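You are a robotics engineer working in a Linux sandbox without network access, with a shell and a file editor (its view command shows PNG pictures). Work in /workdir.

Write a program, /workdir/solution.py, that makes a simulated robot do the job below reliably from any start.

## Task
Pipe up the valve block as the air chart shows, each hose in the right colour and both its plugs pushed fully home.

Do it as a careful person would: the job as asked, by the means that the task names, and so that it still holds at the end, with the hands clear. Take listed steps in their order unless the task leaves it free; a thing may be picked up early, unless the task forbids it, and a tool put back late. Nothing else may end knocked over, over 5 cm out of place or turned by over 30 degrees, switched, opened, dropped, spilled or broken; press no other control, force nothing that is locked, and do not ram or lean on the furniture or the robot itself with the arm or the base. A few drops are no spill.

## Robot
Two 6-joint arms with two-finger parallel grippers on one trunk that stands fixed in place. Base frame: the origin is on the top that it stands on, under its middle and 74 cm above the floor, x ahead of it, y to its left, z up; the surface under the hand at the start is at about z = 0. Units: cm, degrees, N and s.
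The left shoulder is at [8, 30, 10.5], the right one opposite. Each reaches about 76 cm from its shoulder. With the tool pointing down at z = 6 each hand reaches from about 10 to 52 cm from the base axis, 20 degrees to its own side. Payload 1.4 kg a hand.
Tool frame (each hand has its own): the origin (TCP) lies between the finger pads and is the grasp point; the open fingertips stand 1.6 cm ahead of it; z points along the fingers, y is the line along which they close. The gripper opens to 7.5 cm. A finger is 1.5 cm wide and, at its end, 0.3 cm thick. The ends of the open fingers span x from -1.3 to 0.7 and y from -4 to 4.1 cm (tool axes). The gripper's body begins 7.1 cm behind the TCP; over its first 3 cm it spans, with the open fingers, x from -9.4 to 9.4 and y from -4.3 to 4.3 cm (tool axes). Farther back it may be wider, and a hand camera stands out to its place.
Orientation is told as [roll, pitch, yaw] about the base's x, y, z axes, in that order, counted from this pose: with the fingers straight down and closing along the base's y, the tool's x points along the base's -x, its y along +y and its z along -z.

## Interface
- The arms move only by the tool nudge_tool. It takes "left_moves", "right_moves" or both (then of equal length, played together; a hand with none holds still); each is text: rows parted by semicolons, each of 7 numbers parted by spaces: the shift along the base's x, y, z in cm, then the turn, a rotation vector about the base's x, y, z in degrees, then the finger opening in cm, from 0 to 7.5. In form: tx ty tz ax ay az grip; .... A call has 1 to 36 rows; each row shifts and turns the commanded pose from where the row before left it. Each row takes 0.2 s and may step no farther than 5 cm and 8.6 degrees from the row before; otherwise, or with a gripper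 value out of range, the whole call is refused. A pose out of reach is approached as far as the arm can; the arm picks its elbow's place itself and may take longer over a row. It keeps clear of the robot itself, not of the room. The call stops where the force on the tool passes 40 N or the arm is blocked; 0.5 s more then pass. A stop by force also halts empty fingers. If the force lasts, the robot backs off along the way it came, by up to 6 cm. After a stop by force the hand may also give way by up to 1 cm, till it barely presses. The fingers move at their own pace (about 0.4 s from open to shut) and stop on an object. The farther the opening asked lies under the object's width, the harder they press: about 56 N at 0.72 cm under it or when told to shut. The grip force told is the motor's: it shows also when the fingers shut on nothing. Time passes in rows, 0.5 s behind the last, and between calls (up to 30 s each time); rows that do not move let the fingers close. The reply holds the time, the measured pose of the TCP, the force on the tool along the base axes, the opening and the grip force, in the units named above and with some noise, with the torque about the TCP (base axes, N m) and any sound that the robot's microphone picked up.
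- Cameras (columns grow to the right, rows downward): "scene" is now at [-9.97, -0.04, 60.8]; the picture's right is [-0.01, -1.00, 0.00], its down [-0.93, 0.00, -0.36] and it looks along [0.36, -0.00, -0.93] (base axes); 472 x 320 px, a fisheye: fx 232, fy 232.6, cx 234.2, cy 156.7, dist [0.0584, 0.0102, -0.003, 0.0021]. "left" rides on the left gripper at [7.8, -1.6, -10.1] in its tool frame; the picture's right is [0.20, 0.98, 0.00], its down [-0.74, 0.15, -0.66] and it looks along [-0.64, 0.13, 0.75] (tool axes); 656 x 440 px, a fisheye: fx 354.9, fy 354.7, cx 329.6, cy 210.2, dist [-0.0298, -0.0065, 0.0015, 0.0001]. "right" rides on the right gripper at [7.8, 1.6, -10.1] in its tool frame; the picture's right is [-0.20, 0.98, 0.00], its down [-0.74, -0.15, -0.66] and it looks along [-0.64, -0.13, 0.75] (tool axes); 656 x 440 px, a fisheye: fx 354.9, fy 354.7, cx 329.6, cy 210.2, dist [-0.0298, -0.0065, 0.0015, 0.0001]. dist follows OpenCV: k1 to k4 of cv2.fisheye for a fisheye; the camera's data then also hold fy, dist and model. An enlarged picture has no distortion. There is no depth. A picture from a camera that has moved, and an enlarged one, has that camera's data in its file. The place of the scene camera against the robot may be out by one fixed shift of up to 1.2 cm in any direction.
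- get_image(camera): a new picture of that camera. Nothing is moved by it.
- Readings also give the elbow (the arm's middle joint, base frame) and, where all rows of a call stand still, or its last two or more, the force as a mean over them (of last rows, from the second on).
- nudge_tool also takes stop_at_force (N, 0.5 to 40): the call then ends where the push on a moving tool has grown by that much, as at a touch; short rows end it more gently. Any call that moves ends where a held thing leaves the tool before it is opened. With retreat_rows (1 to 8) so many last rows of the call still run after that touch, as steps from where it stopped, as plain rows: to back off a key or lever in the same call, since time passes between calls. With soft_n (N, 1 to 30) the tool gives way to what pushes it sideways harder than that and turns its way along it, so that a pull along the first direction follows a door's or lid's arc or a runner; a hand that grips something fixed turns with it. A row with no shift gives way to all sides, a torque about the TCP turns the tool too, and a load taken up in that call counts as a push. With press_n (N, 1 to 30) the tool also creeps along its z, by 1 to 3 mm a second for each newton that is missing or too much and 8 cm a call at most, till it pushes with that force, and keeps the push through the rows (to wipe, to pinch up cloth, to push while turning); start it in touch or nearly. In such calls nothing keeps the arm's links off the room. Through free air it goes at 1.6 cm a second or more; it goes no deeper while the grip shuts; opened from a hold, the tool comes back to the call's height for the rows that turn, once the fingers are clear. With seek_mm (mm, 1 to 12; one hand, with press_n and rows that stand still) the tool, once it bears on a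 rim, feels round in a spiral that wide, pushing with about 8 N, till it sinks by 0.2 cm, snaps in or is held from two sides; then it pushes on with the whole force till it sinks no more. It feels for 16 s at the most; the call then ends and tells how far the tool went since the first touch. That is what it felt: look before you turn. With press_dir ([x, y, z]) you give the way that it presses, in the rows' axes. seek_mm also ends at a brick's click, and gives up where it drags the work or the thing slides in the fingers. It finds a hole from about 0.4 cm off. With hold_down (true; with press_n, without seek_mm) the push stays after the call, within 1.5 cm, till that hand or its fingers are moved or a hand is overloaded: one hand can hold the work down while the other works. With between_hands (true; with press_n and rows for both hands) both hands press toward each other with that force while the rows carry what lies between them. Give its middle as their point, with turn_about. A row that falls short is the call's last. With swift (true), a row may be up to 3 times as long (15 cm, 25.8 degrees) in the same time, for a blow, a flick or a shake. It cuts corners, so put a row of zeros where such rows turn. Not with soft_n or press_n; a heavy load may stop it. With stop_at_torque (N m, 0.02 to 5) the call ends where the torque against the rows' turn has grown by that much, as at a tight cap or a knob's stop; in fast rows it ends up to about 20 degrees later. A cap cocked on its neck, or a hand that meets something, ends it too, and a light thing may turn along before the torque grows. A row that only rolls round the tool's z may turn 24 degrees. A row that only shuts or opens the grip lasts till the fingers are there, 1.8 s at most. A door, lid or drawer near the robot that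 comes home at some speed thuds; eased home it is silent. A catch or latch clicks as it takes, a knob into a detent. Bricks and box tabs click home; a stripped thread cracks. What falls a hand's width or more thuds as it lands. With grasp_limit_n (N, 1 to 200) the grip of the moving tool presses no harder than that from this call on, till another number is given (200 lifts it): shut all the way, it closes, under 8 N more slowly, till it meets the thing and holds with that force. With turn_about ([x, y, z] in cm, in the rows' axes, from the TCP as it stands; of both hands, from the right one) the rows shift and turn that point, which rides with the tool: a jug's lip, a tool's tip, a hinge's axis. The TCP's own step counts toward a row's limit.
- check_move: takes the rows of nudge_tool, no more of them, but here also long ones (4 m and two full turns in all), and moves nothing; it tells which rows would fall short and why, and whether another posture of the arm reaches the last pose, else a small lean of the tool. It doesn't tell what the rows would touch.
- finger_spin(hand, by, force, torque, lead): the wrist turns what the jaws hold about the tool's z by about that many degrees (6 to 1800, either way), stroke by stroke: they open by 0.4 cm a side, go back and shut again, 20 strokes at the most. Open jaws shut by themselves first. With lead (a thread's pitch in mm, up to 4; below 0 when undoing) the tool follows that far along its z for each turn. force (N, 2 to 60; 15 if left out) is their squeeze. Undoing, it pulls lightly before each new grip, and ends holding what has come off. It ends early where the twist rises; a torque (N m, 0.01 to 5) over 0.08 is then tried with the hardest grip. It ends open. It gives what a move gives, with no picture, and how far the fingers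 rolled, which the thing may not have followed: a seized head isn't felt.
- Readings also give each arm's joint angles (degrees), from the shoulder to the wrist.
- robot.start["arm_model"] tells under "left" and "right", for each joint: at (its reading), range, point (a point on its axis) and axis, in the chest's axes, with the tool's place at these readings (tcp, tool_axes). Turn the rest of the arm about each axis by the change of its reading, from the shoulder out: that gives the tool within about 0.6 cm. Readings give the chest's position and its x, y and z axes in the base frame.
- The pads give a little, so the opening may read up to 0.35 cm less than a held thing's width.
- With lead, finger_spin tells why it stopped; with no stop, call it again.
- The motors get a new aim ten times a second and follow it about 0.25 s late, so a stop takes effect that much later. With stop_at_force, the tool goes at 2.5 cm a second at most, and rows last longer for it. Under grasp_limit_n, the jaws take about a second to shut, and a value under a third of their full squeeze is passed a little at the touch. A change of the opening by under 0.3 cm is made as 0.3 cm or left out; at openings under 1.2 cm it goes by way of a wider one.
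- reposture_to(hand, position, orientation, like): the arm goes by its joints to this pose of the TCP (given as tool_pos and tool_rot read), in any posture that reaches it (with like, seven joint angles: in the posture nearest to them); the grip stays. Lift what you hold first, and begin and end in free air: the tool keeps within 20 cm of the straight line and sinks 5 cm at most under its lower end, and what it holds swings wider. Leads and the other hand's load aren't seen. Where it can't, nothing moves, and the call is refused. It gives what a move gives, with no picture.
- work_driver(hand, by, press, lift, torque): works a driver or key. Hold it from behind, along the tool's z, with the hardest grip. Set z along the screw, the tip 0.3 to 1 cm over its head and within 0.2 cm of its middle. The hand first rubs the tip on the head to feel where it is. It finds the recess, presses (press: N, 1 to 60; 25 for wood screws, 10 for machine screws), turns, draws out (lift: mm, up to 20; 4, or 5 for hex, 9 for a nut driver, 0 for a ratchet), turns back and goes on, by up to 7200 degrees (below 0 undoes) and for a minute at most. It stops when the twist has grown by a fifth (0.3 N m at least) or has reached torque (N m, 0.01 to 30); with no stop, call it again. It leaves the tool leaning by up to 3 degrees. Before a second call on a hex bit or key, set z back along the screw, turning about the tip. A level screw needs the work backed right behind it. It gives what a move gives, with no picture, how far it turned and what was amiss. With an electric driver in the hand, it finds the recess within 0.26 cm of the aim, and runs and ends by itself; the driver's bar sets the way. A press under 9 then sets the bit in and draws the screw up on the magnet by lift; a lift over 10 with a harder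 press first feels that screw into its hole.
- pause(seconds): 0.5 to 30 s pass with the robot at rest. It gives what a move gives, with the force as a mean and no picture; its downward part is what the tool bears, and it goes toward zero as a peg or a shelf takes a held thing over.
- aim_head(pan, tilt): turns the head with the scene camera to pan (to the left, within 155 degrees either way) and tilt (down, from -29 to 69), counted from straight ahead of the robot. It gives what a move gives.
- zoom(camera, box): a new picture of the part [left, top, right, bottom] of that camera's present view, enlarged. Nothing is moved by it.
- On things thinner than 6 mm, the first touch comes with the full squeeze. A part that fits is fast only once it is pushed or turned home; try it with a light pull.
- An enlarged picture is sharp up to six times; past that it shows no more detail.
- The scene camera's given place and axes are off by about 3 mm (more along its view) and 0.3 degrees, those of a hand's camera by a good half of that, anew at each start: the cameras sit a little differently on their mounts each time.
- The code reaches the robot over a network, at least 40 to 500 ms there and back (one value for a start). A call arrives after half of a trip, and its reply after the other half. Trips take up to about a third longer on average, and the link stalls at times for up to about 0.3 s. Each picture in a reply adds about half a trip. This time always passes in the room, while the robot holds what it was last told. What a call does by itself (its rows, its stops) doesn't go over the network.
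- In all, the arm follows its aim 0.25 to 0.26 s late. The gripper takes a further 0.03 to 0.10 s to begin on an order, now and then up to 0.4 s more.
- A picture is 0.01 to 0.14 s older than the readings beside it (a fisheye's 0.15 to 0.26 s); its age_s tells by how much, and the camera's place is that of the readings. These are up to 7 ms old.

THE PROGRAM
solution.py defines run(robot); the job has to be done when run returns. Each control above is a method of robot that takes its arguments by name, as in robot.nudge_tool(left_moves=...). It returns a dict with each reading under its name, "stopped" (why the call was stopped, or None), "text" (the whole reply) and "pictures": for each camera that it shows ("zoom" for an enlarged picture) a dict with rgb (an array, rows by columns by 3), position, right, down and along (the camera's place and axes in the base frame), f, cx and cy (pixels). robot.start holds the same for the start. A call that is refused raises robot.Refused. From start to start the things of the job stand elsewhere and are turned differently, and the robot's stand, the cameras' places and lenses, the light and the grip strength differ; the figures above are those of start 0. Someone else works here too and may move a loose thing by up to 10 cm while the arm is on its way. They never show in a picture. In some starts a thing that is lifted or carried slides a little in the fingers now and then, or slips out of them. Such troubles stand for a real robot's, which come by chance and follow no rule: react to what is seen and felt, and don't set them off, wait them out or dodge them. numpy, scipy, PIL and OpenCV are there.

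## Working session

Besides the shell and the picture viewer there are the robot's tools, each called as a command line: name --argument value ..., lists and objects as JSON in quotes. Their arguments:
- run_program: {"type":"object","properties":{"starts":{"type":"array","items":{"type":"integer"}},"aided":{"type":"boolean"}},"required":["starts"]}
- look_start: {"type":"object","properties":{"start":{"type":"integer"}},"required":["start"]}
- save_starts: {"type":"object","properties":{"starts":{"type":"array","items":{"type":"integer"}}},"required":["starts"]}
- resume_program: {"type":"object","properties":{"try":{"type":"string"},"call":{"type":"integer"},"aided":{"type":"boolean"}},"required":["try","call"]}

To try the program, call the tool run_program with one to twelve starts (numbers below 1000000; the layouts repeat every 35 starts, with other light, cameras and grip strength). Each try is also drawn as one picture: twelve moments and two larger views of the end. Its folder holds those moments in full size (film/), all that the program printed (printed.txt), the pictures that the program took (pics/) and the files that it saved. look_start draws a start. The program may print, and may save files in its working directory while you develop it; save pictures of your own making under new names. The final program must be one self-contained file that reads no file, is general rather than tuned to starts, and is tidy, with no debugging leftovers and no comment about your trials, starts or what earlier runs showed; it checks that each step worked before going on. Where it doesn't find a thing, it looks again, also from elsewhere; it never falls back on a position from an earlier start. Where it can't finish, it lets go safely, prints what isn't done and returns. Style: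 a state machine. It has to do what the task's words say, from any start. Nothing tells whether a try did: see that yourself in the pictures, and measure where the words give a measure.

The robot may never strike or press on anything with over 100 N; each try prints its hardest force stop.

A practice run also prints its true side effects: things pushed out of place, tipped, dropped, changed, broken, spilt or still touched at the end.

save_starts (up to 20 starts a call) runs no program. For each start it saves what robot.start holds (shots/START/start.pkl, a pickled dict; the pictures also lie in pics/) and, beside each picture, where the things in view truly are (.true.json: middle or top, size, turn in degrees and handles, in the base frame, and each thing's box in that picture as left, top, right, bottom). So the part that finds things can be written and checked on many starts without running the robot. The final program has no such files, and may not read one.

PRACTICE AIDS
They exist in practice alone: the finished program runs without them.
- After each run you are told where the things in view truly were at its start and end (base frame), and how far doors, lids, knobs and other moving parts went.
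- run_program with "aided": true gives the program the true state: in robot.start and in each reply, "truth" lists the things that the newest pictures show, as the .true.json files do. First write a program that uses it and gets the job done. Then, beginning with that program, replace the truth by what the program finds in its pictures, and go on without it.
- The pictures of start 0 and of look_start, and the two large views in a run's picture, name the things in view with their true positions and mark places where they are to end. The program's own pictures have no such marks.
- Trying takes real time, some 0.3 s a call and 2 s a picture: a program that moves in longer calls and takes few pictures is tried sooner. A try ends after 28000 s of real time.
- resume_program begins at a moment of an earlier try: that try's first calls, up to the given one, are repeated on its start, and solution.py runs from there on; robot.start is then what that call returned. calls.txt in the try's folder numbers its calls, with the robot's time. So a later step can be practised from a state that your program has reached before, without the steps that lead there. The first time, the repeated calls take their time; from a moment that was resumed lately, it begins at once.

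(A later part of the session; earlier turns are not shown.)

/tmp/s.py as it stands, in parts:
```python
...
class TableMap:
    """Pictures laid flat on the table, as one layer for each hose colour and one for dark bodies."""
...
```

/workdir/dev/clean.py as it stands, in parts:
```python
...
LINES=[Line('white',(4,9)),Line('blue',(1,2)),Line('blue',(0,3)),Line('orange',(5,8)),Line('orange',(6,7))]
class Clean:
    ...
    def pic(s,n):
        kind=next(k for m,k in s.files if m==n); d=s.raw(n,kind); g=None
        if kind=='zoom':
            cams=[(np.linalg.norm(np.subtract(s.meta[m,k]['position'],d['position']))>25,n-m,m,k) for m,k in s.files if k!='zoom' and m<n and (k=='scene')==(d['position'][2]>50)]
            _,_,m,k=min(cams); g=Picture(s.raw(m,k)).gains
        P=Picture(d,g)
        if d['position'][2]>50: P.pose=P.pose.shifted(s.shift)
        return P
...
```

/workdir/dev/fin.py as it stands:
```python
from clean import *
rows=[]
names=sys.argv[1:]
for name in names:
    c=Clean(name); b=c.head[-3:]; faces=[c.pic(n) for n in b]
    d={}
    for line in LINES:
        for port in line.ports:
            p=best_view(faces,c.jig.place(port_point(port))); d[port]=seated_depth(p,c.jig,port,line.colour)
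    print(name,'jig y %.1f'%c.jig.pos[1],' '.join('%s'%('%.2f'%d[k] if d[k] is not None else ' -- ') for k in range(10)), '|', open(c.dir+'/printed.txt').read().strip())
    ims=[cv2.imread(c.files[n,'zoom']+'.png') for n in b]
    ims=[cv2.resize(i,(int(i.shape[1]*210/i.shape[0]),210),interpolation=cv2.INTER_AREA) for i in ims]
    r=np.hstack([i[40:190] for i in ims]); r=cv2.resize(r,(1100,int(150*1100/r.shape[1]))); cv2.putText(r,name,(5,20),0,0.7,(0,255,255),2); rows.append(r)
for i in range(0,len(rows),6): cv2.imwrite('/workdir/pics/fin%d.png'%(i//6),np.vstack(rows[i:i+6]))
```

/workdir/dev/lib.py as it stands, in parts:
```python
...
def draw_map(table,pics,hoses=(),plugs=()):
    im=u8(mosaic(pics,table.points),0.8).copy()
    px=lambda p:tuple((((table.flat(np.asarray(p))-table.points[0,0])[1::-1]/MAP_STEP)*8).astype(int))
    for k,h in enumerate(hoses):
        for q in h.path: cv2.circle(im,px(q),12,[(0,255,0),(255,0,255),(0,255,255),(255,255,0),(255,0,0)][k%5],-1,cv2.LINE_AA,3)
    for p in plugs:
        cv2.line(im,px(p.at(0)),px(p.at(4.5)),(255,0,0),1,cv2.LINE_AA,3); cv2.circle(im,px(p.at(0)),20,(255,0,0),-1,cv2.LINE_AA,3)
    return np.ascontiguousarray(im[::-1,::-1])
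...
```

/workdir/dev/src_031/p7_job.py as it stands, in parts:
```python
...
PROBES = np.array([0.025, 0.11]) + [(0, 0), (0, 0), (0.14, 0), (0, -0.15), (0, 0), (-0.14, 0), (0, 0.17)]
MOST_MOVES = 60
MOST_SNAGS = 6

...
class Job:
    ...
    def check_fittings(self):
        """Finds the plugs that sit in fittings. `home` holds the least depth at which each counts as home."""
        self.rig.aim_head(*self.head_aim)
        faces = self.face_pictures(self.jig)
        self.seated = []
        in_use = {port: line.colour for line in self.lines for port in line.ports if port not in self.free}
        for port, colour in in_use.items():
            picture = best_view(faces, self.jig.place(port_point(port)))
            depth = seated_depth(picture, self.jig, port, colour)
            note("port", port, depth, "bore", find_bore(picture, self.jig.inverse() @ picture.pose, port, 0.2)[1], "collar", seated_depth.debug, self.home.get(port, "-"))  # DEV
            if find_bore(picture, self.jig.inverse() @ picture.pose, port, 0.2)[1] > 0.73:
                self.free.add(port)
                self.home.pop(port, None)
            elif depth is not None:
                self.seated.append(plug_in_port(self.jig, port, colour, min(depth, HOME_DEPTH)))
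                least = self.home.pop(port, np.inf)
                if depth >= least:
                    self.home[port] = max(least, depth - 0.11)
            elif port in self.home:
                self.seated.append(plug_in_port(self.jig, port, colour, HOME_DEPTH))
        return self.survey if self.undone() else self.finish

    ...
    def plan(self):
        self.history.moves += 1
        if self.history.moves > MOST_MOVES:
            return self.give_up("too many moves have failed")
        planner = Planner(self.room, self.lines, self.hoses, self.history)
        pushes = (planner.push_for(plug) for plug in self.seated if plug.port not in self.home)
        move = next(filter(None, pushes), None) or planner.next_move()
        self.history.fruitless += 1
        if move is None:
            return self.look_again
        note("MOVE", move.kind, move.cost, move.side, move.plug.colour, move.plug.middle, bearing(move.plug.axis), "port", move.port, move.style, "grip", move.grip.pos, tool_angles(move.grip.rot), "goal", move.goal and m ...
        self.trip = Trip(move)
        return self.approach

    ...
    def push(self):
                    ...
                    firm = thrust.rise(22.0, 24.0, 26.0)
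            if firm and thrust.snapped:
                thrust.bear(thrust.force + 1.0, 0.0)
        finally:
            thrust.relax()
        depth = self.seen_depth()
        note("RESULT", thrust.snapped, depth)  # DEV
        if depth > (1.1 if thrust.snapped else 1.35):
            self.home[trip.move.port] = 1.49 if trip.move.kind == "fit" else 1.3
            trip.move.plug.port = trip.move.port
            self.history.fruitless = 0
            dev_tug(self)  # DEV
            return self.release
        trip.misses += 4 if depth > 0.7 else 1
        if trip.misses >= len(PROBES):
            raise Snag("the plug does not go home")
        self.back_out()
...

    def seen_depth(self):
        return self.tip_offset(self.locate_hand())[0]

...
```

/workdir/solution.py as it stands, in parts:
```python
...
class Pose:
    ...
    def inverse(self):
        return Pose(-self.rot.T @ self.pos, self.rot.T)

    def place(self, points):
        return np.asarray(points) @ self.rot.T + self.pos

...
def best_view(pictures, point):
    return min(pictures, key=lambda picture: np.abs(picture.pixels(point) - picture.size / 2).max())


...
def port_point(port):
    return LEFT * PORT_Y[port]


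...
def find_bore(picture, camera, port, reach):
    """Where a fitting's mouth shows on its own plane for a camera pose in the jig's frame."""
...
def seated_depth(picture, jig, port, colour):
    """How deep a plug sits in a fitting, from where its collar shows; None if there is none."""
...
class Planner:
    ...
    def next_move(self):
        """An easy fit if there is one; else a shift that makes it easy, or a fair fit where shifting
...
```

```bash
cd /workdir; cp -r dev/src dev/src_032; python - <<'E'
p='dev/src/p7_job.py'; s=open(p).read()
s=s.replace("MOST_MOVES = 60\n","MOST_CREEP = 0.07\nMOST_MOVES = 60\n")
s=s.replace("max(least, depth - 0.11)","max(least, depth - MOST_CREEP)")
s=s.replace("""self.home[trip.move.port] = 1.49 if trip.move.kind == "fit" else 1.3""","self.home[trip.move.port] = self.least_depth()")
s=s.replace("""    def seen_depth(self):
""","""    def least_depth(self):
        \"\"\"How deep the head camera has to find the pushed plug: a newly fitted one about as deep as the others.\"\"\"
        return np.median([1.505, *self.home.values()]) - 0.015 if self.trip.move.kind == "fit" else 1.3

    def seen_depth(self):
""")
open(p,'w').write(s)
E
diff -r dev/src dev/src_032; dev/build.sh clean; diff solution.py dev/clean_032.py
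```

```text
diff -r dev/src/p7_job.py dev/src_032/p7_job.py
13d12
< MOST_CREEP = 0.07
125c124
<                     self.home[port] = max(least, depth - MOST_CREEP)
---
>                     self.home[port] = max(least, depth - 0.11)
335c334
<             self.home[trip.move.port] = self.least_depth()
---
>             self.home[trip.move.port] = 1.49 if trip.move.kind == "fit" else 1.3
345,348d343
< 
<     def least_depth(self):
<         """How deep the head camera has to find the pushed plug: a newly fitted one about as deep as the others."""
<         return np.median([1.505, *self.home.values()]) - 0.015 if self.trip.move.kind == "fit" else 1.3
2002 solution.py
1592d1591
< MOST_CREEP = 0.07
1699c1698
<                     self.home[port] = max(least, depth - MOST_CREEP)
---
>                     self.home[port] = max(least, depth - 0.11)
1899c1898
<             self.home[trip.move.port] = self.least_depth()
---
>             self.home[trip.move.port] = 1.49 if trip.move.kind == "fit" else 1.3
1908,1911d1906
< 
<     def least_depth(self):
<         """How deep the head camera has to find the pushed plug: a newly fitted one about as deep as the others."""
<         return np.median([1.505, *self.home.values()]) - 0.015 if self.trip.move.kind == "fit" else 1.3
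once only: ['__matmul__']
long: []
```

```bash
cd /workdir; python - <<'E'
p='dev/src/p7_job.py'; s=open(p).read()
old="""        move = next(filter(None, pushes), None) or planner.next_move()
"""
new="""        push = next(filter(None, pushes), None)
        push_first = push and sum(move.kind == "push" for move in self.history.failed) < 2
        move = push if push_first else planner.next_move() or push
"""
assert old in s; open(p,'w').write(s.replace(old,new))
E
dev/build.sh clean; cp solution.py dev/clean_033.py; cp -r dev/src dev/src_033; sed -n '/    def plan/,/return self.approach/p' solution.py; ls runs | sed 's/.*start//' | sort -n | uniq | tr '\n' ' '
```

```text
2004 solution.py
    def plan(self):
        self.history.moves += 1
        if self.history.moves > MOST_MOVES:
            return self.give_up("too many moves have failed")
        planner = Planner(self.room, self.lines, self.hoses, self.history)
        pushes = (planner.push_for(plug) for plug in self.seated if plug.port not in self.home)
        push = next(filter(None, pushes), None)
        push_first = push and sum(move.kind == "push" for move in self.history.failed) < 2
        move = push if push_first else planner.next_move() or push
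        self.history.fruitless += 1
        if move is None:
            return self.look_again
        self.trip = Trip(move)
        return self.approach
0 1 2 3 4 5 6 7 8 9 10 11 12 13 14 15 16 17 18 19 20 21 22 23 24 25 26 27 28 29 30 31 35 38 41 46 47 48 49 51 52 73 76 81 82 84 86 88 105 107 109 110 112 113 114 115 120 124 141 142 143 144 145 148 149 151 154 155 175 180 182 184 185 187 188 189 191 192 193 194 211 212 213 214 216 218 219 221 224 225 226 259 286 288 289 290 291 292 293 294 295 296 297 299 315 319 321 324 325 326 329 330 331 334 359 394 once only: ['__matmul__']
long: []
```

run_program --starts '[56,57,59,60,61,62,64,66,429,32,33,34]'

```text
start 56: the program ran to its end; ended at 1165 s after 615 calls; force stops 0; side effects: none; picture: runs/033_start56/film.png
truly, at the start (base frame, cm): blue air hose middle [33.9, 23.5, 0.3]; blue hose plug middle [33.9, 42.6, 0.7], turned 179.0 degrees; blue hose plug middle [34.0, 4.5, 0.7], turned 1.0 degrees; blue air hose middle [14.1, 15.7, 0.3]; blue hose plug middle [14.5, -3.3, 0.7], turned 1.0 degrees; orange air hose middle [28.0, -16.2, 0.3]; orange hose plug middle [27.8, 2.8, 0.7], turned 179.0 degrees; orange hose plug middle [28.2, -35.3, 0.7], turned 1.0 degrees; orange air hose middle [21.2, -16.3, 0.3]; orange hose plug middle [22.6, 2.7, 0.7], turned 175.0 degrees; orange hose plug middle [19.8, -35.2, 0.7], turned -4.0 degrees; white air hose middle [18.6, 5.5, 0.3]; white hose plug middle [19.3, 30.0, 0.7], turned -1.0 degrees; white hose plug middle [17.9, -19.1, 0.7], turned -1.0 degrees; blue stock tote middle [32.0, 60.0, 3.8], turned -90.0 degrees; blue stock tote middle [62.0, 60.0, 3.8], turned -90.0 degrees
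truly, at the end (base frame, cm): blue air hose middle [27.0, 13.1, 2.7]; blue hose plug middle [36.8, 18.0, 4.5], turned 89.0 degrees; blue hose plug middle [36.8, 8.0, 4.5], turned 90.0 degrees; blue air hose middle [28.0, 14.4, 3.4]; blue hose plug middle [36.8, 25.0, 4.5], turned -89.0 degrees; blue hose plug middle [36.8, 4.0, 4.5], turned -101.0 degrees; orange air hose middle [27.7, -13.4, 3.0]; orange hose plug middle [36.8, -4.0, 4.5], turned 43.0 degrees; orange hose plug middle [36.8, -23.0, 4.5], turned -90.0 degrees; orange air hose middle [26.8, -12.8, 3.1]; orange hose plug middle [36.8, -8.0, 4.5], turned -70.0 degrees; orange hose plug middle [36.8, -18.0, 4.5], turned -91.0 degrees; white air hose middle [27.3, -16.6, 2.5]; white hose plug middle [36.8, 0.0, 4.5], turned -90.0 degrees; white hose plug middle [36.8, -33.5, 4.5], turned -90.0 degrees
All hoses are fitted.

start 57: the program ran to its end; ended at 1025 s after 548 calls; force stops 0; side effects: none; picture: runs/033_start57/film.png
truly, at the start (base frame, cm): blue air hose middle [31.5, 28.9, 0.4]; blue hose plug middle [31.1, 48.0, 0.6], turned -179.0 degrees; blue hose plug middle [32.2, 9.9, 0.6], turned 0.0 degrees; blue air hose middle [23.7, 20.8, 0.5]; blue hose plug middle [20.1, 39.5, 0.6], turned -172.0 degrees; blue hose plug middle [29.7, 2.9, 0.7], turned 10.0 degrees; orange air hose middle [22.3, -19.8, 0.5]; orange hose plug middle [15.2, -2.2, 0.6], turned -161.0 degrees; orange hose plug middle [31.5, -36.4, 0.7], turned 28.0 degrees; orange air hose middle [27.4, -27.4, 0.4]; orange hose plug middle [28.3, -8.5, 0.6], turned 174.0 degrees; orange hose plug middle [28.7, -46.4, 0.6], turned 5.0 degrees; white air hose middle [21.2, -9.5, 0.9]; white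 hose plug middle [30.7, 12.8, 0.8], turned 153.0 degrees; white hose plug middle [17.3, -33.5, 0.6], turned -2.0 degrees; blue stock tote middle [32.0, 60.0, 3.8], turned -90.0 degrees
truly, at the end (base frame, cm): blue air hose middle [27.5, 15.0, 2.6]; blue hose plug middle [36.8, 8.0, 4.5], turned -90.0 degrees; blue air hose middle [28.0, 14.5, 3.6]; blue hose plug middle [36.8, 4.0, 4.5], turned 90.0 degrees; orange air hose middle [27.8, -13.7, 2.9]; orange hose plug middle [36.8, -4.0, 4.5], turned 90.0 degrees; orange hose plug middle [36.8, -23.0, 4.5], turned 90.0 degrees; orange air hose middle [27.1, -13.5, 2.5]; orange hose plug middle [36.8, -8.0, 4.5], turned 89.0 degrees; orange hose plug middle [36.8, -18.0, 4.5], turned 93.0 degrees; white air hose middle [27.3, -16.6, 2.9]; white hose plug middle [36.8, 0.0, 4.5], turned -89.0 degrees; white hose plug middle [36.8, -33.5, 4.5], turned -91.0 degrees
All hoses are fitted.

start 59: the program ran to its end; ended at 873 s after 570 calls; force stops 0; side effects: none; picture: runs/033_start59/film.png
truly, at the start (base frame, cm): blue air hose middle [33.6, 26.3, 0.4]; blue hose plug middle [38.7, 44.6, 0.6], turned 157.0 degrees; blue hose plug middle [30.9, 7.5, 0.6], turned -8.0 degrees; blue air hose middle [27.7, 24.9, 0.3]; blue hose plug middle [31.5, 43.6, 0.7], turned 167.0 degrees; blue hose plug middle [24.1, 6.2, 0.7], turned -11.0 degrees; orange air hose middle [19.8, -16.2, 0.3]; orange hose plug middle [17.2, 2.7, 0.7], turned -176.0 degrees; orange hose plug middle [22.8, -35.0, 0.7], turned -171.0 degrees; orange air hose middle [24.7, -27.5, 0.3]; orange hose plug middle [25.8, -8.5, 0.7], turned 176.0 degrees; orange hose plug middle [23.7, -46.5, 0.7], turned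 -3.0 degrees; white air hose middle [21.4, 2.9, 0.3]; white hose plug middle [20.7, 27.4, 0.7], turned 2.0 degrees; white hose plug middle [23.6, -21.5, 0.7], turned -171.0 degrees; blue stock tote middle [32.0, 60.0, 3.8], turned -90.0 degrees
truly, at the end (base frame, cm): blue air hose middle [26.9, 13.1, 3.0]; blue hose plug middle [36.8, 18.0, 4.5], turned 89.0 degrees; blue hose plug middle [36.8, 8.0, 4.5], turned 90.0 degrees; blue air hose middle [28.0, 14.6, 3.0]; blue hose plug middle [36.8, 25.0, 4.5], turned -68.0 degrees; blue hose plug middle [36.8, 4.0, 4.5], turned -91.0 degrees; orange air hose middle [27.6, -13.4, 3.3]; orange hose plug middle [36.8, -4.0, 4.5], turned 85.0 degrees; orange hose plug middle [36.8, -23.0, 4.5], turned -90.0 degrees; orange air hose middle [26.9, -12.8, 2.6]; orange hose plug middle [36.8, -8.0, 4.5], turned 86.0 degrees; orange hose plug middle [36.8, -18.0, 4.5], turned -92.0 degrees; white air hose middle [27.6, -16.8, 2.1]; white hose plug middle [36.8, 0.0, 4.5], turned 90.0 degrees; white hose plug middle [36.8, -33.5, 4.5], turned 90.0 degrees
All hoses are fitted.

start 60: the program ran to its end; ended at 1154 s after 674 calls; force stops 0; side effects: none; picture: runs/033_start60/film.png
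truly, at the start (base frame, cm): blue air hose middle [33.2, 25.2, 0.3]; blue hose plug middle [35.2, 44.1, 0.7], turned 173.0 degrees; blue hose plug middle [31.2, 6.2, 0.7], turned -5.0 degrees; blue air hose middle [26.1, 24.7, 0.4]; blue hose plug middle [29.3, 43.5, 0.6], turned 171.0 degrees; blue hose plug middle [24.7, 5.8, 0.6], turned -1.0 degrees; orange air hose middle [28.5, -26.9, 0.4]; orange hose plug middle [32.5, -8.8, 0.6], turned -2.0 degrees; orange hose plug middle [18.0, -42.1, 0.6], turned 133.0 degrees; orange air hose middle [19.8, -24.4, 0.3]; orange hose plug middle [24.2, -5.8, 0.7], turned 166.0 degrees; orange hose plug middle [15.4, -42.9, 0.7], turned -13.0 degrees; white air hose middle [29.2, 5.7, 0.4]; white hose plug middle [34.7, 29.6, 0.7], turned -86.0 degrees; white hose plug middle [26.8, -18.6, 0.7], turned -180.0 degrees; blue stock tote middle [32.0, 60.0, 3.8], turned -90.0 degrees
truly, at the end (base frame, cm): blue air hose middle [28.2, 14.1, 3.0]; blue hose plug middle [36.9, 25.0, 4.5], turned 90.0 degrees; blue hose plug middle [36.8, 4.0, 4.5], turned 90.0 degrees; blue air hose middle [26.9, 13.3, 2.9]; blue hose plug middle [36.8, 18.0, 4.5], turned 89.0 degrees; blue hose plug middle [36.8, 8.0, 4.5], turned 91.0 degrees; orange air hose middle [27.4, -15.1, 3.7]; orange hose plug middle [36.8, -18.0, 4.5], turned -89.0 degrees; orange air hose middle [27.7, -13.5, 3.1]; orange hose plug middle [36.8, -23.0, 4.5], turned -90.0 degrees; white air hose middle [27.5, -16.9, 2.1]; white hose plug middle [36.8, 0.0, 4.5], turned -89.0 degrees; white hose plug middle [36.8, -33.5, 4.5], turned -92.0 degrees
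All hoses are fitted.

start 61: the program ran to its end; ended at 999 s after 557 calls; force stops 0; side effects: none; picture: runs/033_start61/film.png
truly, at the start (base frame, cm): blue air hose middle [32.5, 21.8, 0.3]; blue hose plug middle [34.2, 40.8, 0.7], turned 174.0 degrees; blue hose plug middle [30.9, 2.8, 0.7], turned -4.0 degrees; blue air hose middle [22.7, 26.7, 0.3]; blue hose plug middle [23.2, 45.7, 0.7], turned 177.0 degrees; blue hose plug middle [22.1, 7.6, 0.7], turned -1.0 degrees; orange air hose middle [33.1, -28.6, 0.3]; orange hose plug middle [32.5, -9.6, 0.7], turned -180.0 degrees; orange hose plug middle [33.7, -47.7, 0.7], turned 2.0 degrees; orange air hose middle [14.1, -12.7, 0.4]; orange hose plug middle [12.4, 6.3, 0.6], turned -172.0 degrees; white air hose middle [15.8, -1.9, 0.3]; white hose plug middle [12.3, 22.3, 0.7], turned -171.0 degrees; white hose plug middle [19.2, -26.3, 0.7], turned 8.0 degrees; blue stock tote middle [32.0, 60.0, 3.8], turned -90.0 degrees; blue stock tote middle [62.0, 60.0, 3.8], turned -90.0 degrees
truly, at the end (base frame, cm): blue air hose middle [28.1, 14.4, 3.0]; blue air hose middle [26.8, 13.0, 3.1]; orange air hose middle [27.8, -13.4, 2.6]; orange hose plug middle [36.8, -23.0, 4.5], turned -91.0 degrees; orange air hose middle [26.9, -12.7, 2.7]; orange hose plug middle [36.8, -18.0, 4.5], turned -91.0 degrees; white air hose middle [27.2, -16.8, 3.1]; white hose plug middle [36.8, -33.5, 4.5], turned -92.0 degrees
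All hoses are fitted.

start 62: the program ran to its end; ended at 1009 s after 617 calls; force stops 0; side effects: none; picture: runs/033_start62/film.png
truly, at the start (base frame, cm): blue air hose middle [32.8, 23.6, 0.3]; blue hose plug middle [31.1, 42.6, 0.7], turned -176.0 degrees; blue hose plug middle [34.4, 4.6, 0.7], turned 6.0 degrees; blue air hose middle [14.9, 16.0, 0.5]; blue hose plug middle [23.9, 32.5, 0.6], turned -38.0 degrees; blue hose plug middle [10.2, -2.3, 0.6], turned 175.0 degrees; orange air hose middle [29.6, -22.9, 0.3]; orange hose plug middle [29.0, -3.8, 0.7], turned -179.0 degrees; orange hose plug middle [30.4, -41.9, 0.7], turned 3.0 degrees; orange air hose middle [19.1, -18.5, 0.4]; orange hose plug middle [23.2, 0.1, 0.6], turned 170.0 degrees; white air hose middle [19.6, 5.5, 0.5]; white hose plug middle [13.0, 29.0, 0.6], turned -155.0 degrees; white hose plug middle [23.4, -18.7, 0.7], turned 4.0 degrees; blue stock tote middle [32.0, 60.0, 3.8], turned -90.0 degrees; blue stock tote middle [62.0, 60.0, 3.8], turned -90.0 degrees
truly, at the end (base frame, cm): blue air hose middle [26.9, 13.2, 2.7]; blue air hose middle [28.0, 14.5, 3.3]; orange air hose middle [27.4, -15.7, 3.2]; orange hose plug middle [36.8, -18.0, 4.5], turned -91.0 degrees; orange air hose middle [27.6, -13.5, 3.5]; orange hose plug middle [36.8, -23.0, 4.5], turned -90.0 degrees; white air hose middle [27.6, -16.8, 2.2]; white hose plug middle [36.8, -33.5, 4.5], turned 89.0 degrees
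All hoses are fitted.

start 64: the program ran to its end; ended at 876 s after 564 calls; force stops 0; side effects: none; picture: runs/033_start64/film.png
truly, at the start (base frame, cm): blue air hose middle [32.4, 38.5, 0.3]; blue hose plug middle [34.8, 57.4, 0.7], turned 172.0 degrees; blue hose plug middle [30.1, 19.6, 0.7], turned -7.0 degrees; blue air hose middle [16.0, 29.4, 0.3]; blue hose plug middle [21.2, 47.8, 0.7], turned 164.0 degrees; blue hose plug middle [10.8, 11.1, 0.7], turned -16.0 degrees; orange air hose middle [24.1, -2.1, 0.5]; orange hose plug middle [23.3, 16.8, 0.6], turned 177.0 degrees; orange hose plug middle [29.0, -20.3, 0.6], turned 21.0 degrees; orange air hose middle [22.3, -11.9, 0.3]; orange hose plug middle [24.0, 7.0, 0.7], turned 175.0 degrees; orange hose plug middle [20.5, -30.9, 0.7], turned -5.0 degrees; white air hose middle [18.7, 15.3, 0.4]; white hose plug middle [16.8, 39.7, 0.7], turned -109.0 degrees; white hose plug middle [20.5, -9.2, 0.7], turned 5.0 degrees; blue stock tote middle [32.0, 70.0, 3.8], turned -90.0 degrees
truly, at the end (base frame, cm): blue air hose middle [28.1, 24.4, 3.0]; blue hose plug middle [36.8, 35.0, 4.5], turned -90.0 degrees; blue hose plug middle [36.8, 14.0, 4.5], turned 92.0 degrees; blue air hose middle [26.8, 22.4, 3.1]; blue hose plug middle [36.9, 18.0, 4.5], turned -90.0 degrees; orange air hose middle [27.0, -2.7, 2.4]; orange hose plug middle [36.8, 2.0, 4.5], turned 89.0 degrees; orange hose plug middle [36.8, -8.0, 4.5], turned -92.0 degrees; orange air hose middle [27.6, -3.5, 3.4]; orange hose plug middle [36.8, 6.0, 4.5], turned -90.0 degrees; orange hose plug middle [36.8, -13.0, 4.5], turned -90.0 degrees; white air hose middle [27.3, -6.6, 3.1]; white hose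 plug middle [36.8, 10.0, 4.5], turned 87.0 degrees; white hose plug middle [36.8, -23.5, 4.5], turned -90.0 degrees
All hoses are fitted.

start 66: the program ran to its end; ended at 1185 s after 669 calls; force stops 0; side effects: none; picture: runs/033_start66/film.png
truly, at the start (base frame, cm): blue air hose middle [31.5, 23.5, 0.3]; blue hose plug middle [29.2, 42.4, 0.7], turned -174.0 degrees; blue hose plug middle [33.9, 4.6, 0.7], turned 8.0 degrees; blue air hose middle [20.5, 22.2, 0.4]; blue hose plug middle [22.9, 41.0, 0.6], turned 171.0 degrees; blue hose plug middle [20.2, 3.2, 0.6], turned 3.0 degrees; orange air hose middle [27.3, -14.1, 0.3]; orange hose plug middle [23.1, 4.5, 0.7], turned -168.0 degrees; orange hose plug middle [31.5, -32.7, 0.7], turned 13.0 degrees; orange air hose middle [21.7, -24.9, 0.3]; orange hose plug middle [24.0, -5.9, 0.7], turned 173.0 degrees; orange hose plug middle [19.5, -43.8, 0.7], turned -6.0 degrees; white air hose middle [18.0, -1.7, 0.3]; white hose plug middle [16.0, 22.8, 0.7], turned 5.0 degrees; white hose plug middle [20.1, -26.2, 0.7], turned 7.0 degrees; blue stock tote middle [32.0, 60.0, 3.8], turned -90.0 degrees
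truly, at the end (base frame, cm): blue air hose middle [26.9, 13.2, 2.7]; blue hose plug middle [36.8, 18.0, 4.5], turned 89.0 degrees; blue hose plug middle [36.8, 8.0, 4.5], turned 90.0 degrees; blue air hose middle [28.0, 14.4, 3.4]; blue hose plug middle [36.9, 25.0, 4.5], turned 97.0 degrees; blue hose plug middle [36.8, 4.0, 4.5], turned 90.0 degrees; orange air hose middle [27.5, -14.3, 2.7]; orange hose plug middle [36.8, -18.0, 4.5], turned -90.0 degrees; orange air hose middle [27.9, -13.9, 2.6]; orange hose plug middle [36.8, -23.0, 4.5], turned 94.0 degrees; white air hose middle [27.2, -16.4, 2.2]; white hose plug middle [36.8, -33.5, 4.5], turned -92.0 degrees
All hoses are fitted.

start 429: the program ran to its end; ended at 1238 s after 595 calls; force stops 0; side effects: none; picture: runs/033_start429/film.png
truly, at the start (base frame, cm): blue air hose middle [33.5, 22.2, 0.4]; blue hose plug middle [32.6, 41.2, 0.6], turned -177.0 degrees; blue hose plug middle [34.8, 3.2, 0.7], turned 4.0 degrees; blue air hose middle [20.7, 30.9, 0.3]; blue hose plug middle [25.7, 49.2, 0.7], turned -19.0 degrees; blue hose plug middle [16.8, 12.3, 0.7], turned 165.0 degrees; orange air hose middle [32.0, -20.9, 0.4]; orange hose plug middle [30.5, -1.9, 1.2], turned 173.0 degrees; orange hose plug middle [34.6, -39.7, 0.6], turned 7.0 degrees; orange air hose middle [28.5, -10.4, 0.5]; orange hose plug middle [33.2, 7.9, 0.9], turned -26.0 degrees; orange hose plug middle [26.9, -29.3, 0.6], turned 178.0 degrees; white air hose middle [28.1, 10.5, 0.3]; white hose plug middle [23.3, 34.6, 0.7], turned 10.0 degrees; white hose plug middle [33.2, -13.5, 0.7], turned 10.0 degrees; blue stock tote middle [32.0, -55.0, 3.8], turned -90.0 degrees
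truly, at the end (base frame, cm): blue air hose middle [27.0, 18.6, 2.5]; blue hose plug middle [36.8, 23.0, 4.5], turned 89.0 degrees; blue hose plug middle [36.8, 13.0, 4.5], turned -92.0 degrees; blue air hose middle [28.0, 19.5, 3.2]; blue hose plug middle [36.8, 30.0, 4.5], turned -89.0 degrees; blue hose plug middle [36.8, 9.0, 4.5], turned -91.0 degrees; orange air hose middle [26.9, -7.9, 3.0]; orange hose plug middle [36.8, -3.0, 4.5], turned 90.0 degrees; orange hose plug middle [36.8, -13.0, 4.5], turned 91.0 degrees; orange air hose middle [27.8, -8.5, 3.0]; orange hose plug middle [36.8, 1.0, 4.5], turned 90.0 degrees; orange hose plug middle [36.8, -18.0, 4.5], turned 91.0 degrees; white air hose middle [27.5, -11.8, 2.2]; white hose plug middle [36.8, 5.0, 4.5], turned -89.0 degrees; white hose plug middle [36.8, -28.5, 4.5], turned -90.0 degrees
All hoses are fitted.

start 32: the program ran to its end; ended at 1387 s after 606 calls; force stops 0; side effects: none; picture: runs/033_start32/film.png
truly, at the start (base frame, cm): blue air hose middle [30.5, 34.9, 0.3]; blue hose plug middle [30.5, 53.9, 0.7], turned 179.0 degrees; blue hose plug middle [30.4, 15.8, 0.7], turned 0.0 degrees; blue air hose middle [21.9, 24.1, 0.5]; blue hose plug middle [27.6, 42.3, 0.6], turned -18.0 degrees; blue hose plug middle [15.7, 6.1, 0.7], turned 166.0 degrees; orange air hose middle [32.8, -18.0, 0.3]; orange hose plug middle [33.6, 1.1, 0.7], turned 176.0 degrees; orange hose plug middle [32.0, -37.0, 0.7], turned -2.0 degrees; orange air hose middle [14.6, -1.4, 0.4]; orange hose plug middle [11.7, 17.4, 0.6], turned 12.0 degrees; orange hose plug middle [15.7, -20.4, 0.6], turned -177.0 degrees; white air hose middle [16.6, 12.2, 0.3]; white hose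 plug middle [11.7, 36.2, 0.7], turned -170.0 degrees; white hose plug middle [21.4, -11.9, 0.7], turned 16.0 degrees; blue stock tote middle [32.0, 70.0, 3.8], turned -90.0 degrees
truly, at the end (base frame, cm): blue air hose middle [26.9, 23.0, 2.6]; blue hose plug middle [36.8, 28.0, 4.5], turned -90.0 degrees; blue hose plug middle [36.8, 18.0, 4.5], turned 98.0 degrees; blue air hose middle [28.0, 24.5, 3.4]; blue hose plug middle [36.9, 14.0, 4.5], turned -90.0 degrees; orange air hose middle [27.0, -2.9, 2.5]; orange hose plug middle [36.8, 2.0, 4.5], turned -91.0 degrees; orange hose plug middle [36.8, -8.0, 4.5], turned -98.0 degrees; orange air hose middle [27.6, -3.5, 3.4]; orange hose plug middle [36.8, -13.0, 4.5], turned 90.0 degrees; white air hose middle [27.2, -6.7, 3.0]; white hose plug middle [36.8, -23.5, 4.5], turned -93.0 degrees
All hoses are fitted.

start 33: the program ran to its end; ended at 1004 s after 555 calls; force stops 0; side effects: none; picture: runs/033_start33/film.png
truly, at the start (base frame, cm): blue air hose middle [32.5, 19.7, 0.4]; blue hose plug middle [31.1, 38.7, 0.6], turned -177.0 degrees; blue hose plug middle [34.3, 0.8, 0.6], turned 3.0 degrees; blue air hose middle [19.7, 21.1, 0.3]; blue hose plug middle [25.2, 39.4, 0.7], turned 162.0 degrees; blue hose plug middle [14.3, 2.8, 0.7], turned -16.0 degrees; orange air hose middle [32.6, -12.1, 0.6]; orange hose plug middle [32.5, 7.0, 0.6], turned -2.0 degrees; orange hose plug middle [32.7, -31.1, 0.6], turned -179.0 degrees; orange air hose middle [19.5, -22.5, 0.3]; orange hose plug middle [17.2, -3.6, 0.7], turned -174.0 degrees; orange hose plug middle [21.8, -41.4, 0.7], turned 7.0 degrees; white air hose middle [30.2, -4.2, 0.4]; white hose plug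 middle [34.2, 20.0, 0.7], turned -179.0 degrees; white hose plug middle [27.6, -28.6, 0.7], turned -7.0 degrees; blue stock tote middle [32.0, 60.0, 3.8], turned -90.0 degrees
truly, at the end (base frame, cm): blue air hose middle [28.1, 14.5, 3.0]; blue hose plug middle [36.8, 25.0, 4.5], turned 89.0 degrees; blue hose plug middle [36.8, 4.0, 4.5], turned 90.0 degrees; blue air hose middle [26.8, 13.2, 3.1]; blue hose plug middle [36.8, 18.0, 4.5], turned -91.0 degrees; blue hose plug middle [36.8, 8.0, 4.5], turned -90.0 degrees; orange air hose middle [26.9, -13.0, 2.8]; orange hose plug middle [36.8, -8.0, 4.5], turned -90.0 degrees; orange hose plug middle [36.8, -18.0, 4.5], turned -90.0 degrees; orange air hose middle [27.6, -13.4, 3.4]; orange hose plug middle [36.8, -4.0, 4.5], turned 89.0 degrees; orange hose plug middle [36.8, -23.0, 4.5], turned -91.0 degrees; white air hose middle [27.5, -16.9, 2.2]; white hose plug middle [36.8, 0.0, 4.5], turned 122.0 degrees; white hose plug middle [36.8, -33.5, 4.5], turned 90.0 degrees
All hoses are fitted.

start 34: the program ran to its end; ended at 1063 s after 602 calls; force stops 0; side effects: none; picture: runs/033_start34/film.png
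truly, at the start (base frame, cm): blue air hose middle [31.1, 23.7, 0.3]; blue hose plug middle [31.5, 42.8, 0.7], turned 177.0 degrees; blue hose plug middle [30.7, 4.7, 0.7], turned -1.0 degrees; blue air hose middle [15.9, 9.4, 0.3]; blue hose plug middle [14.8, 28.5, 0.7], turned -178.0 degrees; blue hose plug middle [17.0, -9.6, 0.7], turned 4.0 degrees; orange air hose middle [33.5, -22.2, 0.3]; orange hose plug middle [32.6, -3.2, 0.7], turned -179.0 degrees; orange hose plug middle [34.4, -41.2, 0.7], turned 3.0 degrees; orange air hose middle [23.1, -20.3, 0.3]; orange hose plug middle [23.1, -1.2, 0.7], turned 179.0 degrees; orange hose plug middle [23.1, -39.3, 0.7], turned 1.0 degrees; white air hose middle [18.5, -12.4, 0.3]; white hose plug middle [22.4, 11.8, 0.7], turned -9.0 degrees; white hose plug middle [14.5, -36.7, 0.7], turned -9.0 degrees; blue stock tote middle [32.0, -60.0, 3.8], turned -90.0 degrees
truly, at the end (base frame, cm): blue air hose middle [28.1, 14.5, 3.0]; blue hose plug middle [36.8, 25.0, 4.5], turned -90.0 degrees; blue hose plug middle [36.8, 4.0, 4.5], turned -96.0 degrees; blue air hose middle [26.9, 13.1, 3.0]; blue hose plug middle [36.8, 18.0, 4.5], turned 89.0 degrees; blue hose plug middle [36.8, 8.0, 4.5], turned 91.0 degrees; orange air hose middle [26.8, -12.8, 3.1]; orange hose plug middle [36.8, -8.0, 4.5], turned 89.0 degrees; orange hose plug middle [36.8, -18.0, 4.5], turned -106.0 degrees; orange air hose middle [27.7, -13.4, 2.9]; orange hose plug middle [36.8, -4.0, 4.5], turned 89.0 degrees; orange hose plug middle [36.8, -23.0, 4.5], turned -91.0 degrees; white air hose middle [27.5, -16.8, 2.2]; white hose plug middle [36.8, 0.0, 4.5], turned -82.0 degrees; white hose plug middle [36.9, -33.5, 4.5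], turned -91.0 degrees
All hoses are fitted.
```

```bash
cd /workdir/dev; python fin.py $(for s in 56 57 59 60 61 62 64 66 429 32 33 34; do echo 033_start$s; done); python - <<'E'
import cv2,glob,numpy as np
ims=[]
for s in (56,57,59,60,61,62,64,66,429,32,33,34):
    f=sorted(glob.glob('/workdir/runs/033_start%d/film/11_*'%s))[0]; im=cv2.imread(f); h,w=im.shape[:2]
    im=cv2.resize(im[int(.02*h):int(.72*h),int(.22*w):int(.80*w)],(480,400),interpolation=cv2.INTER_CUBIC); cv2.putText(im,str(s),(5,22),0,.8,(0,255,255),2); ims.append(im)
cv2.imwrite('/workdir/pics/ends.png',np.vstack([np.hstack(ims[i:i+4]) for i in (0,4,8)])); print(h,w)
E
```

```text
033_start56 jig y 0.4 1.66 1.66 1.64 1.64 1.58 1.64 1.64 1.66 1.66 1.66 | All hoses are fitted.
033_start57 jig y -0.7 1.64 1.64 1.64 1.68 1.64 1.68 1.68 1.68 1.68 1.66 | All hoses are fitted.
033_start59 jig y 0.3 1.64 1.66 1.66 1.66 1.66 1.64 1.64 1.62 1.66 1.64 | All hoses are fitted.
033_start60 jig y -0.3 1.64 1.64 1.60 1.62 1.62 1.62 1.60 1.62 1.64 1.62 | All hoses are fitted.
033_start61 jig y 0.7 1.62 1.64 1.64 1.64 1.66 1.64 1.66 1.64 1.64 1.64 | All hoses are fitted.
033_start62 jig y -0.4 1.62 1.64 1.62 1.62 1.62 1.62 1.62 1.62 1.66 1.68 | All hoses are fitted.
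033_start64 jig y 10.7 1.66 1.64 1.66 1.66 1.66 1.64 1.64 1.64 1.64 1.62 | All hoses are fitted.
033_start66 jig y -0.4 1.64 1.62 1.62 1.62 1.60 1.62 1.60 1.62 1.62 1.60 | All hoses are fitted.
033_start429 jig y 5.1 1.60 1.60 1.64 1.64 1.62 1.64 1.64 1.60 1.60 1.62 | All hoses are fitted.
033_start32 jig y 9.4 1.64 1.64 1.64 1.66 1.66 1.62 1.66 1.64 1.62 1.68 | All hoses are fitted.
033_start33 jig y 0.8 1.62 1.64 1.64 1.64 1.68 1.66 1.66 1.62 1.60 1.62 | All hoses are fitted.
033_start34 jig y -0.7 1.64 1.64 1.64 1.64 1.64 1.66 1.66 1.66 1.64 1.64 | All hoses are fitted.
400 640
```

View /workdir/pics/ends.png

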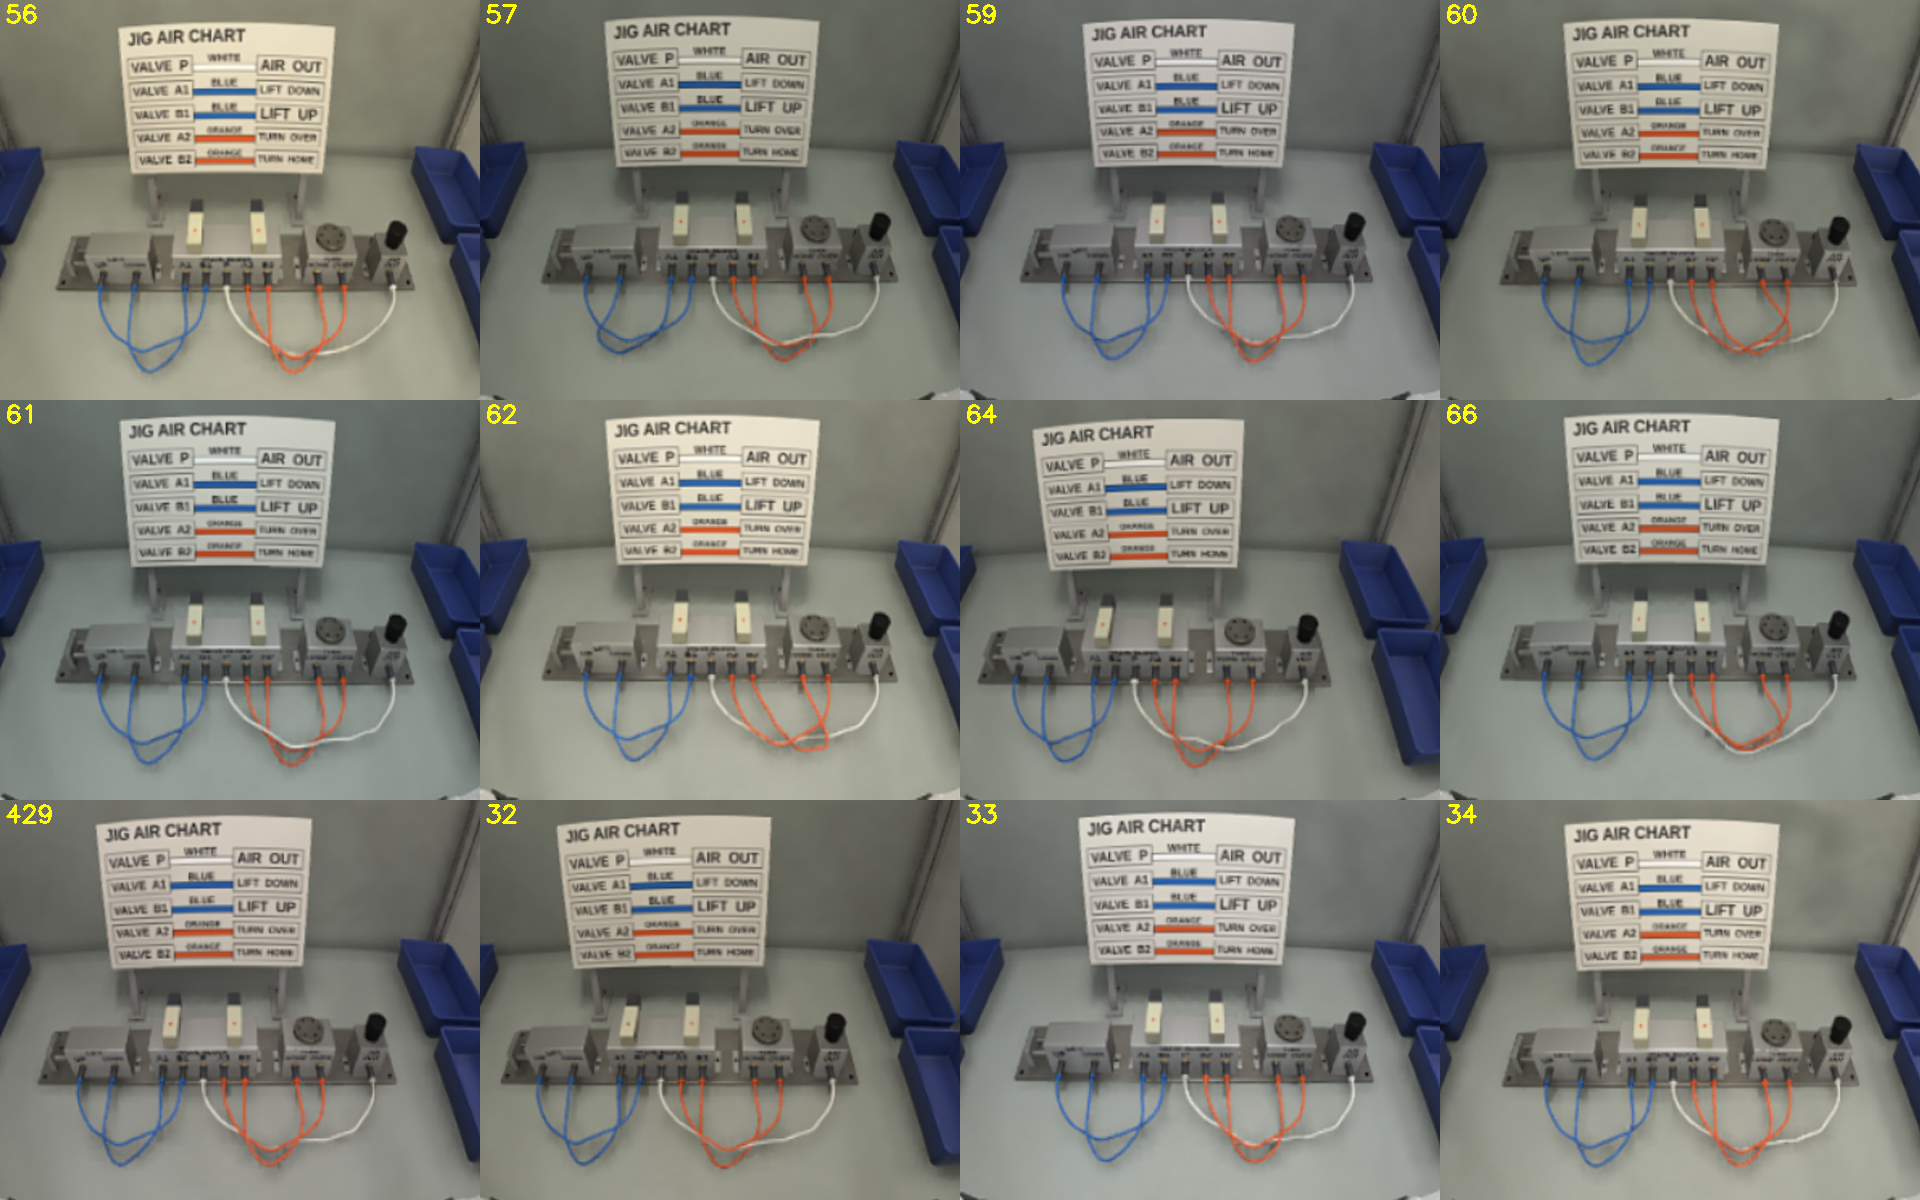

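```bash
cd /workdir/dev; cat > trips.py <<'E'
from clean import *
tot=collections.Counter()
for name in sys.argv[1:]:
    c=Clean(name)
    keys=sorted(c.files); trips=[]; cur=[]; heads=[]; H=[]
    for n,k in keys:
        if k=='scene': continue
        if n in c.head and k=='zoom':
            if cur: trips.append(cur); cur=[]; H.append(heads); heads=[]
            heads.append(n)
        elif n>c.head[0]: cur.append((n,k))
    H.append(heads)
    def count(hs):
        faces=[c.pic(n) for n in hs[:3]]; m=0
        for line in LINES:
            for port in line.ports:
                p=best_view(faces,c.jig.place(port_point(port)))
                m+= find_bore(p,c.jig.inverse()@p.pose,port,0.2)[1]<=0.73 and seated_depth(p,c.jig,port,line.colour) is not None
        return m
    out=[]; last=0
    for t,hs in zip(trips,H[1:]):
        now=count(hs); seq=''.join('z' if k=='zoom' else 'g' for n,k in t)
        import re
        groups=len(re.findall('z+',seq))
        if 'z' not in seq: kind='shift' if len(seq)<=2 else 'REPUSH'
        elif now>last: kind='fit'+('+%dretry'%(groups-2) if groups>2 else '')
        else: kind='FAILEDFIT(%s)'%seq
        if now<last: kind+=' LOST'
        out.append(kind); last=now; tot[kind.split('(')[0]]+=1
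    print(name,out)
print(tot)
E
python trips.py $(for s in 56 57 59 60 61 62 64 66 429 32 33 34; do echo 033_start$s; done); cat ../runs/033_*/printed.txt | sort | uniq -c; cd ..; cmp solution.py runs/033_start34/solution.py && echo same as tested
```

```text
033_start56 ['fit', 'fit', 'fit', 'shift', 'fit', 'fit', 'shift', 'fit', 'fit', 'shift', 'fit', 'shift', 'fit', 'shift', 'fit']
033_start57 ['fit', 'fit', 'fit', 'fit', 'fit', 'fit', 'fit', 'shift', 'fit', 'shift', 'fit', 'fit']
033_start59 ['fit', 'shift', 'fit', 'fit+1retry', 'fit', 'fit', 'fit', 'fit+1retry', 'fit', 'fit', 'fit']
033_start60 ['fit', 'shift', 'fit', 'shift', 'shift', 'REPUSH', 'fit', 'shift', 'fit', 'fit', 'shift', 'fit', 'fit', 'fit', 'shift', 'REPUSH', 'fit', 'fit']
033_start61 ['fit', 'fit', 'fit', 'fit', 'fit', 'shift', 'fit', 'FAILEDFIT(gz)', 'fit', 'shift', 'fit', 'shift', 'fit', 'fit']
033_start62 ['fit', 'fit', 'fit', 'fit', 'fit', 'fit', 'shift', 'REPUSH', 'fit+2retry', 'fit', 'fit', 'shift', 'fit']
033_start64 ['fit', 'fit', 'fit', 'fit', 'fit', 'fit', 'fit', 'fit', 'shift', 'fit', 'shift', 'fit+1retry']
033_start66 ['fit+1retry', 'fit+1retry', 'fit+1retry', 'shift', 'fit', 'fit+1retry', 'fit', 'fit', 'fit', 'fit+1retry', 'fit']
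033_start429 ['fit', 'shift', 'fit', 'fit', 'shift', 'fit', 'fit', 'fit', 'shift', 'shift', 'fit', 'shift', 'fit', 'fit', 'fit']
033_start32 ['fit', 'fit', 'FAILEDFIT(gzz)', 'fit', 'shift', 'shift', 'fit', 'fit', 'shift', 'fit', 'FAILEDFIT(gzzzz)', 'fit', 'fit', 'shift', 'fit', 'fit']
033_start33 ['fit', 'shift', 'fit', 'fit', 'shift', 'fit', 'fit', 'fit+1retry', 'fit', 'fit', 'fit', 'fit']
033_start34 ['fit+1retry', 'fit+1retry', 'fit', 'shift', 'fit', 'fit', 'shift', 'fit', 'fit', 'fit', 'fit', 'shift', 'fit']
Counter({'fit': 108, 'shift': 36, 'fit+1retry': 11, 'REPUSH': 3, 'FAILEDFIT': 3, 'fit+2retry': 1})
     12 All hoses are fitted.
same as tested
```

```bash
cd /workdir/dev; cat > ff.py <<'E'
from clean import *
rows=[]
for name,idx in (('033_start61',7),('033_start32',2),('033_start32',10)):
    c=Clean(name); trips=[]; cur=[]; heads=[]; H=[]
    for n,k in sorted(c.files):
        if k=='scene': continue
        if n in c.head and k=='zoom':
            if cur: trips.append(cur); cur=[]; H.append(heads); heads=[]
            heads.append(n)
        elif n>c.head[0]: cur.append((n,k))
    H.append(heads); t=trips[idx]; print(name,t)
    def tab(hs):
        P=[c.pic(n) for n in hs[-3:]]; T=TableMap(P,np.array([22,2,0]),23,64); im=draw_map(T,P)[:,150:1130][...,::-1]; return cv2.resize(im,(600,282),interpolation=cv2.INTER_AREA)
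    ims=[tab(H[idx])]+[cv2.resize(cv2.imread(c.files[k]+'.png'),(300,282),interpolation=cv2.INTER_AREA) for k in (t[1],t[-1])]+[tab(H[idx+1])]
    rows.append(np.hstack(ims))
cv2.imwrite('/workdir/pics/m.png',np.vstack(rows))
E
python ff.py
```

```text
033_start61 [(363, 'right'), (364, 'zoom')]
033_start32 [(140, 'right'), (141, 'zoom'), (143, 'zoom')]
033_start32 [(427, 'right'), (428, 'zoom'), (430, 'zoom'), (432, 'zoom'), (434, 'zoom')]
```

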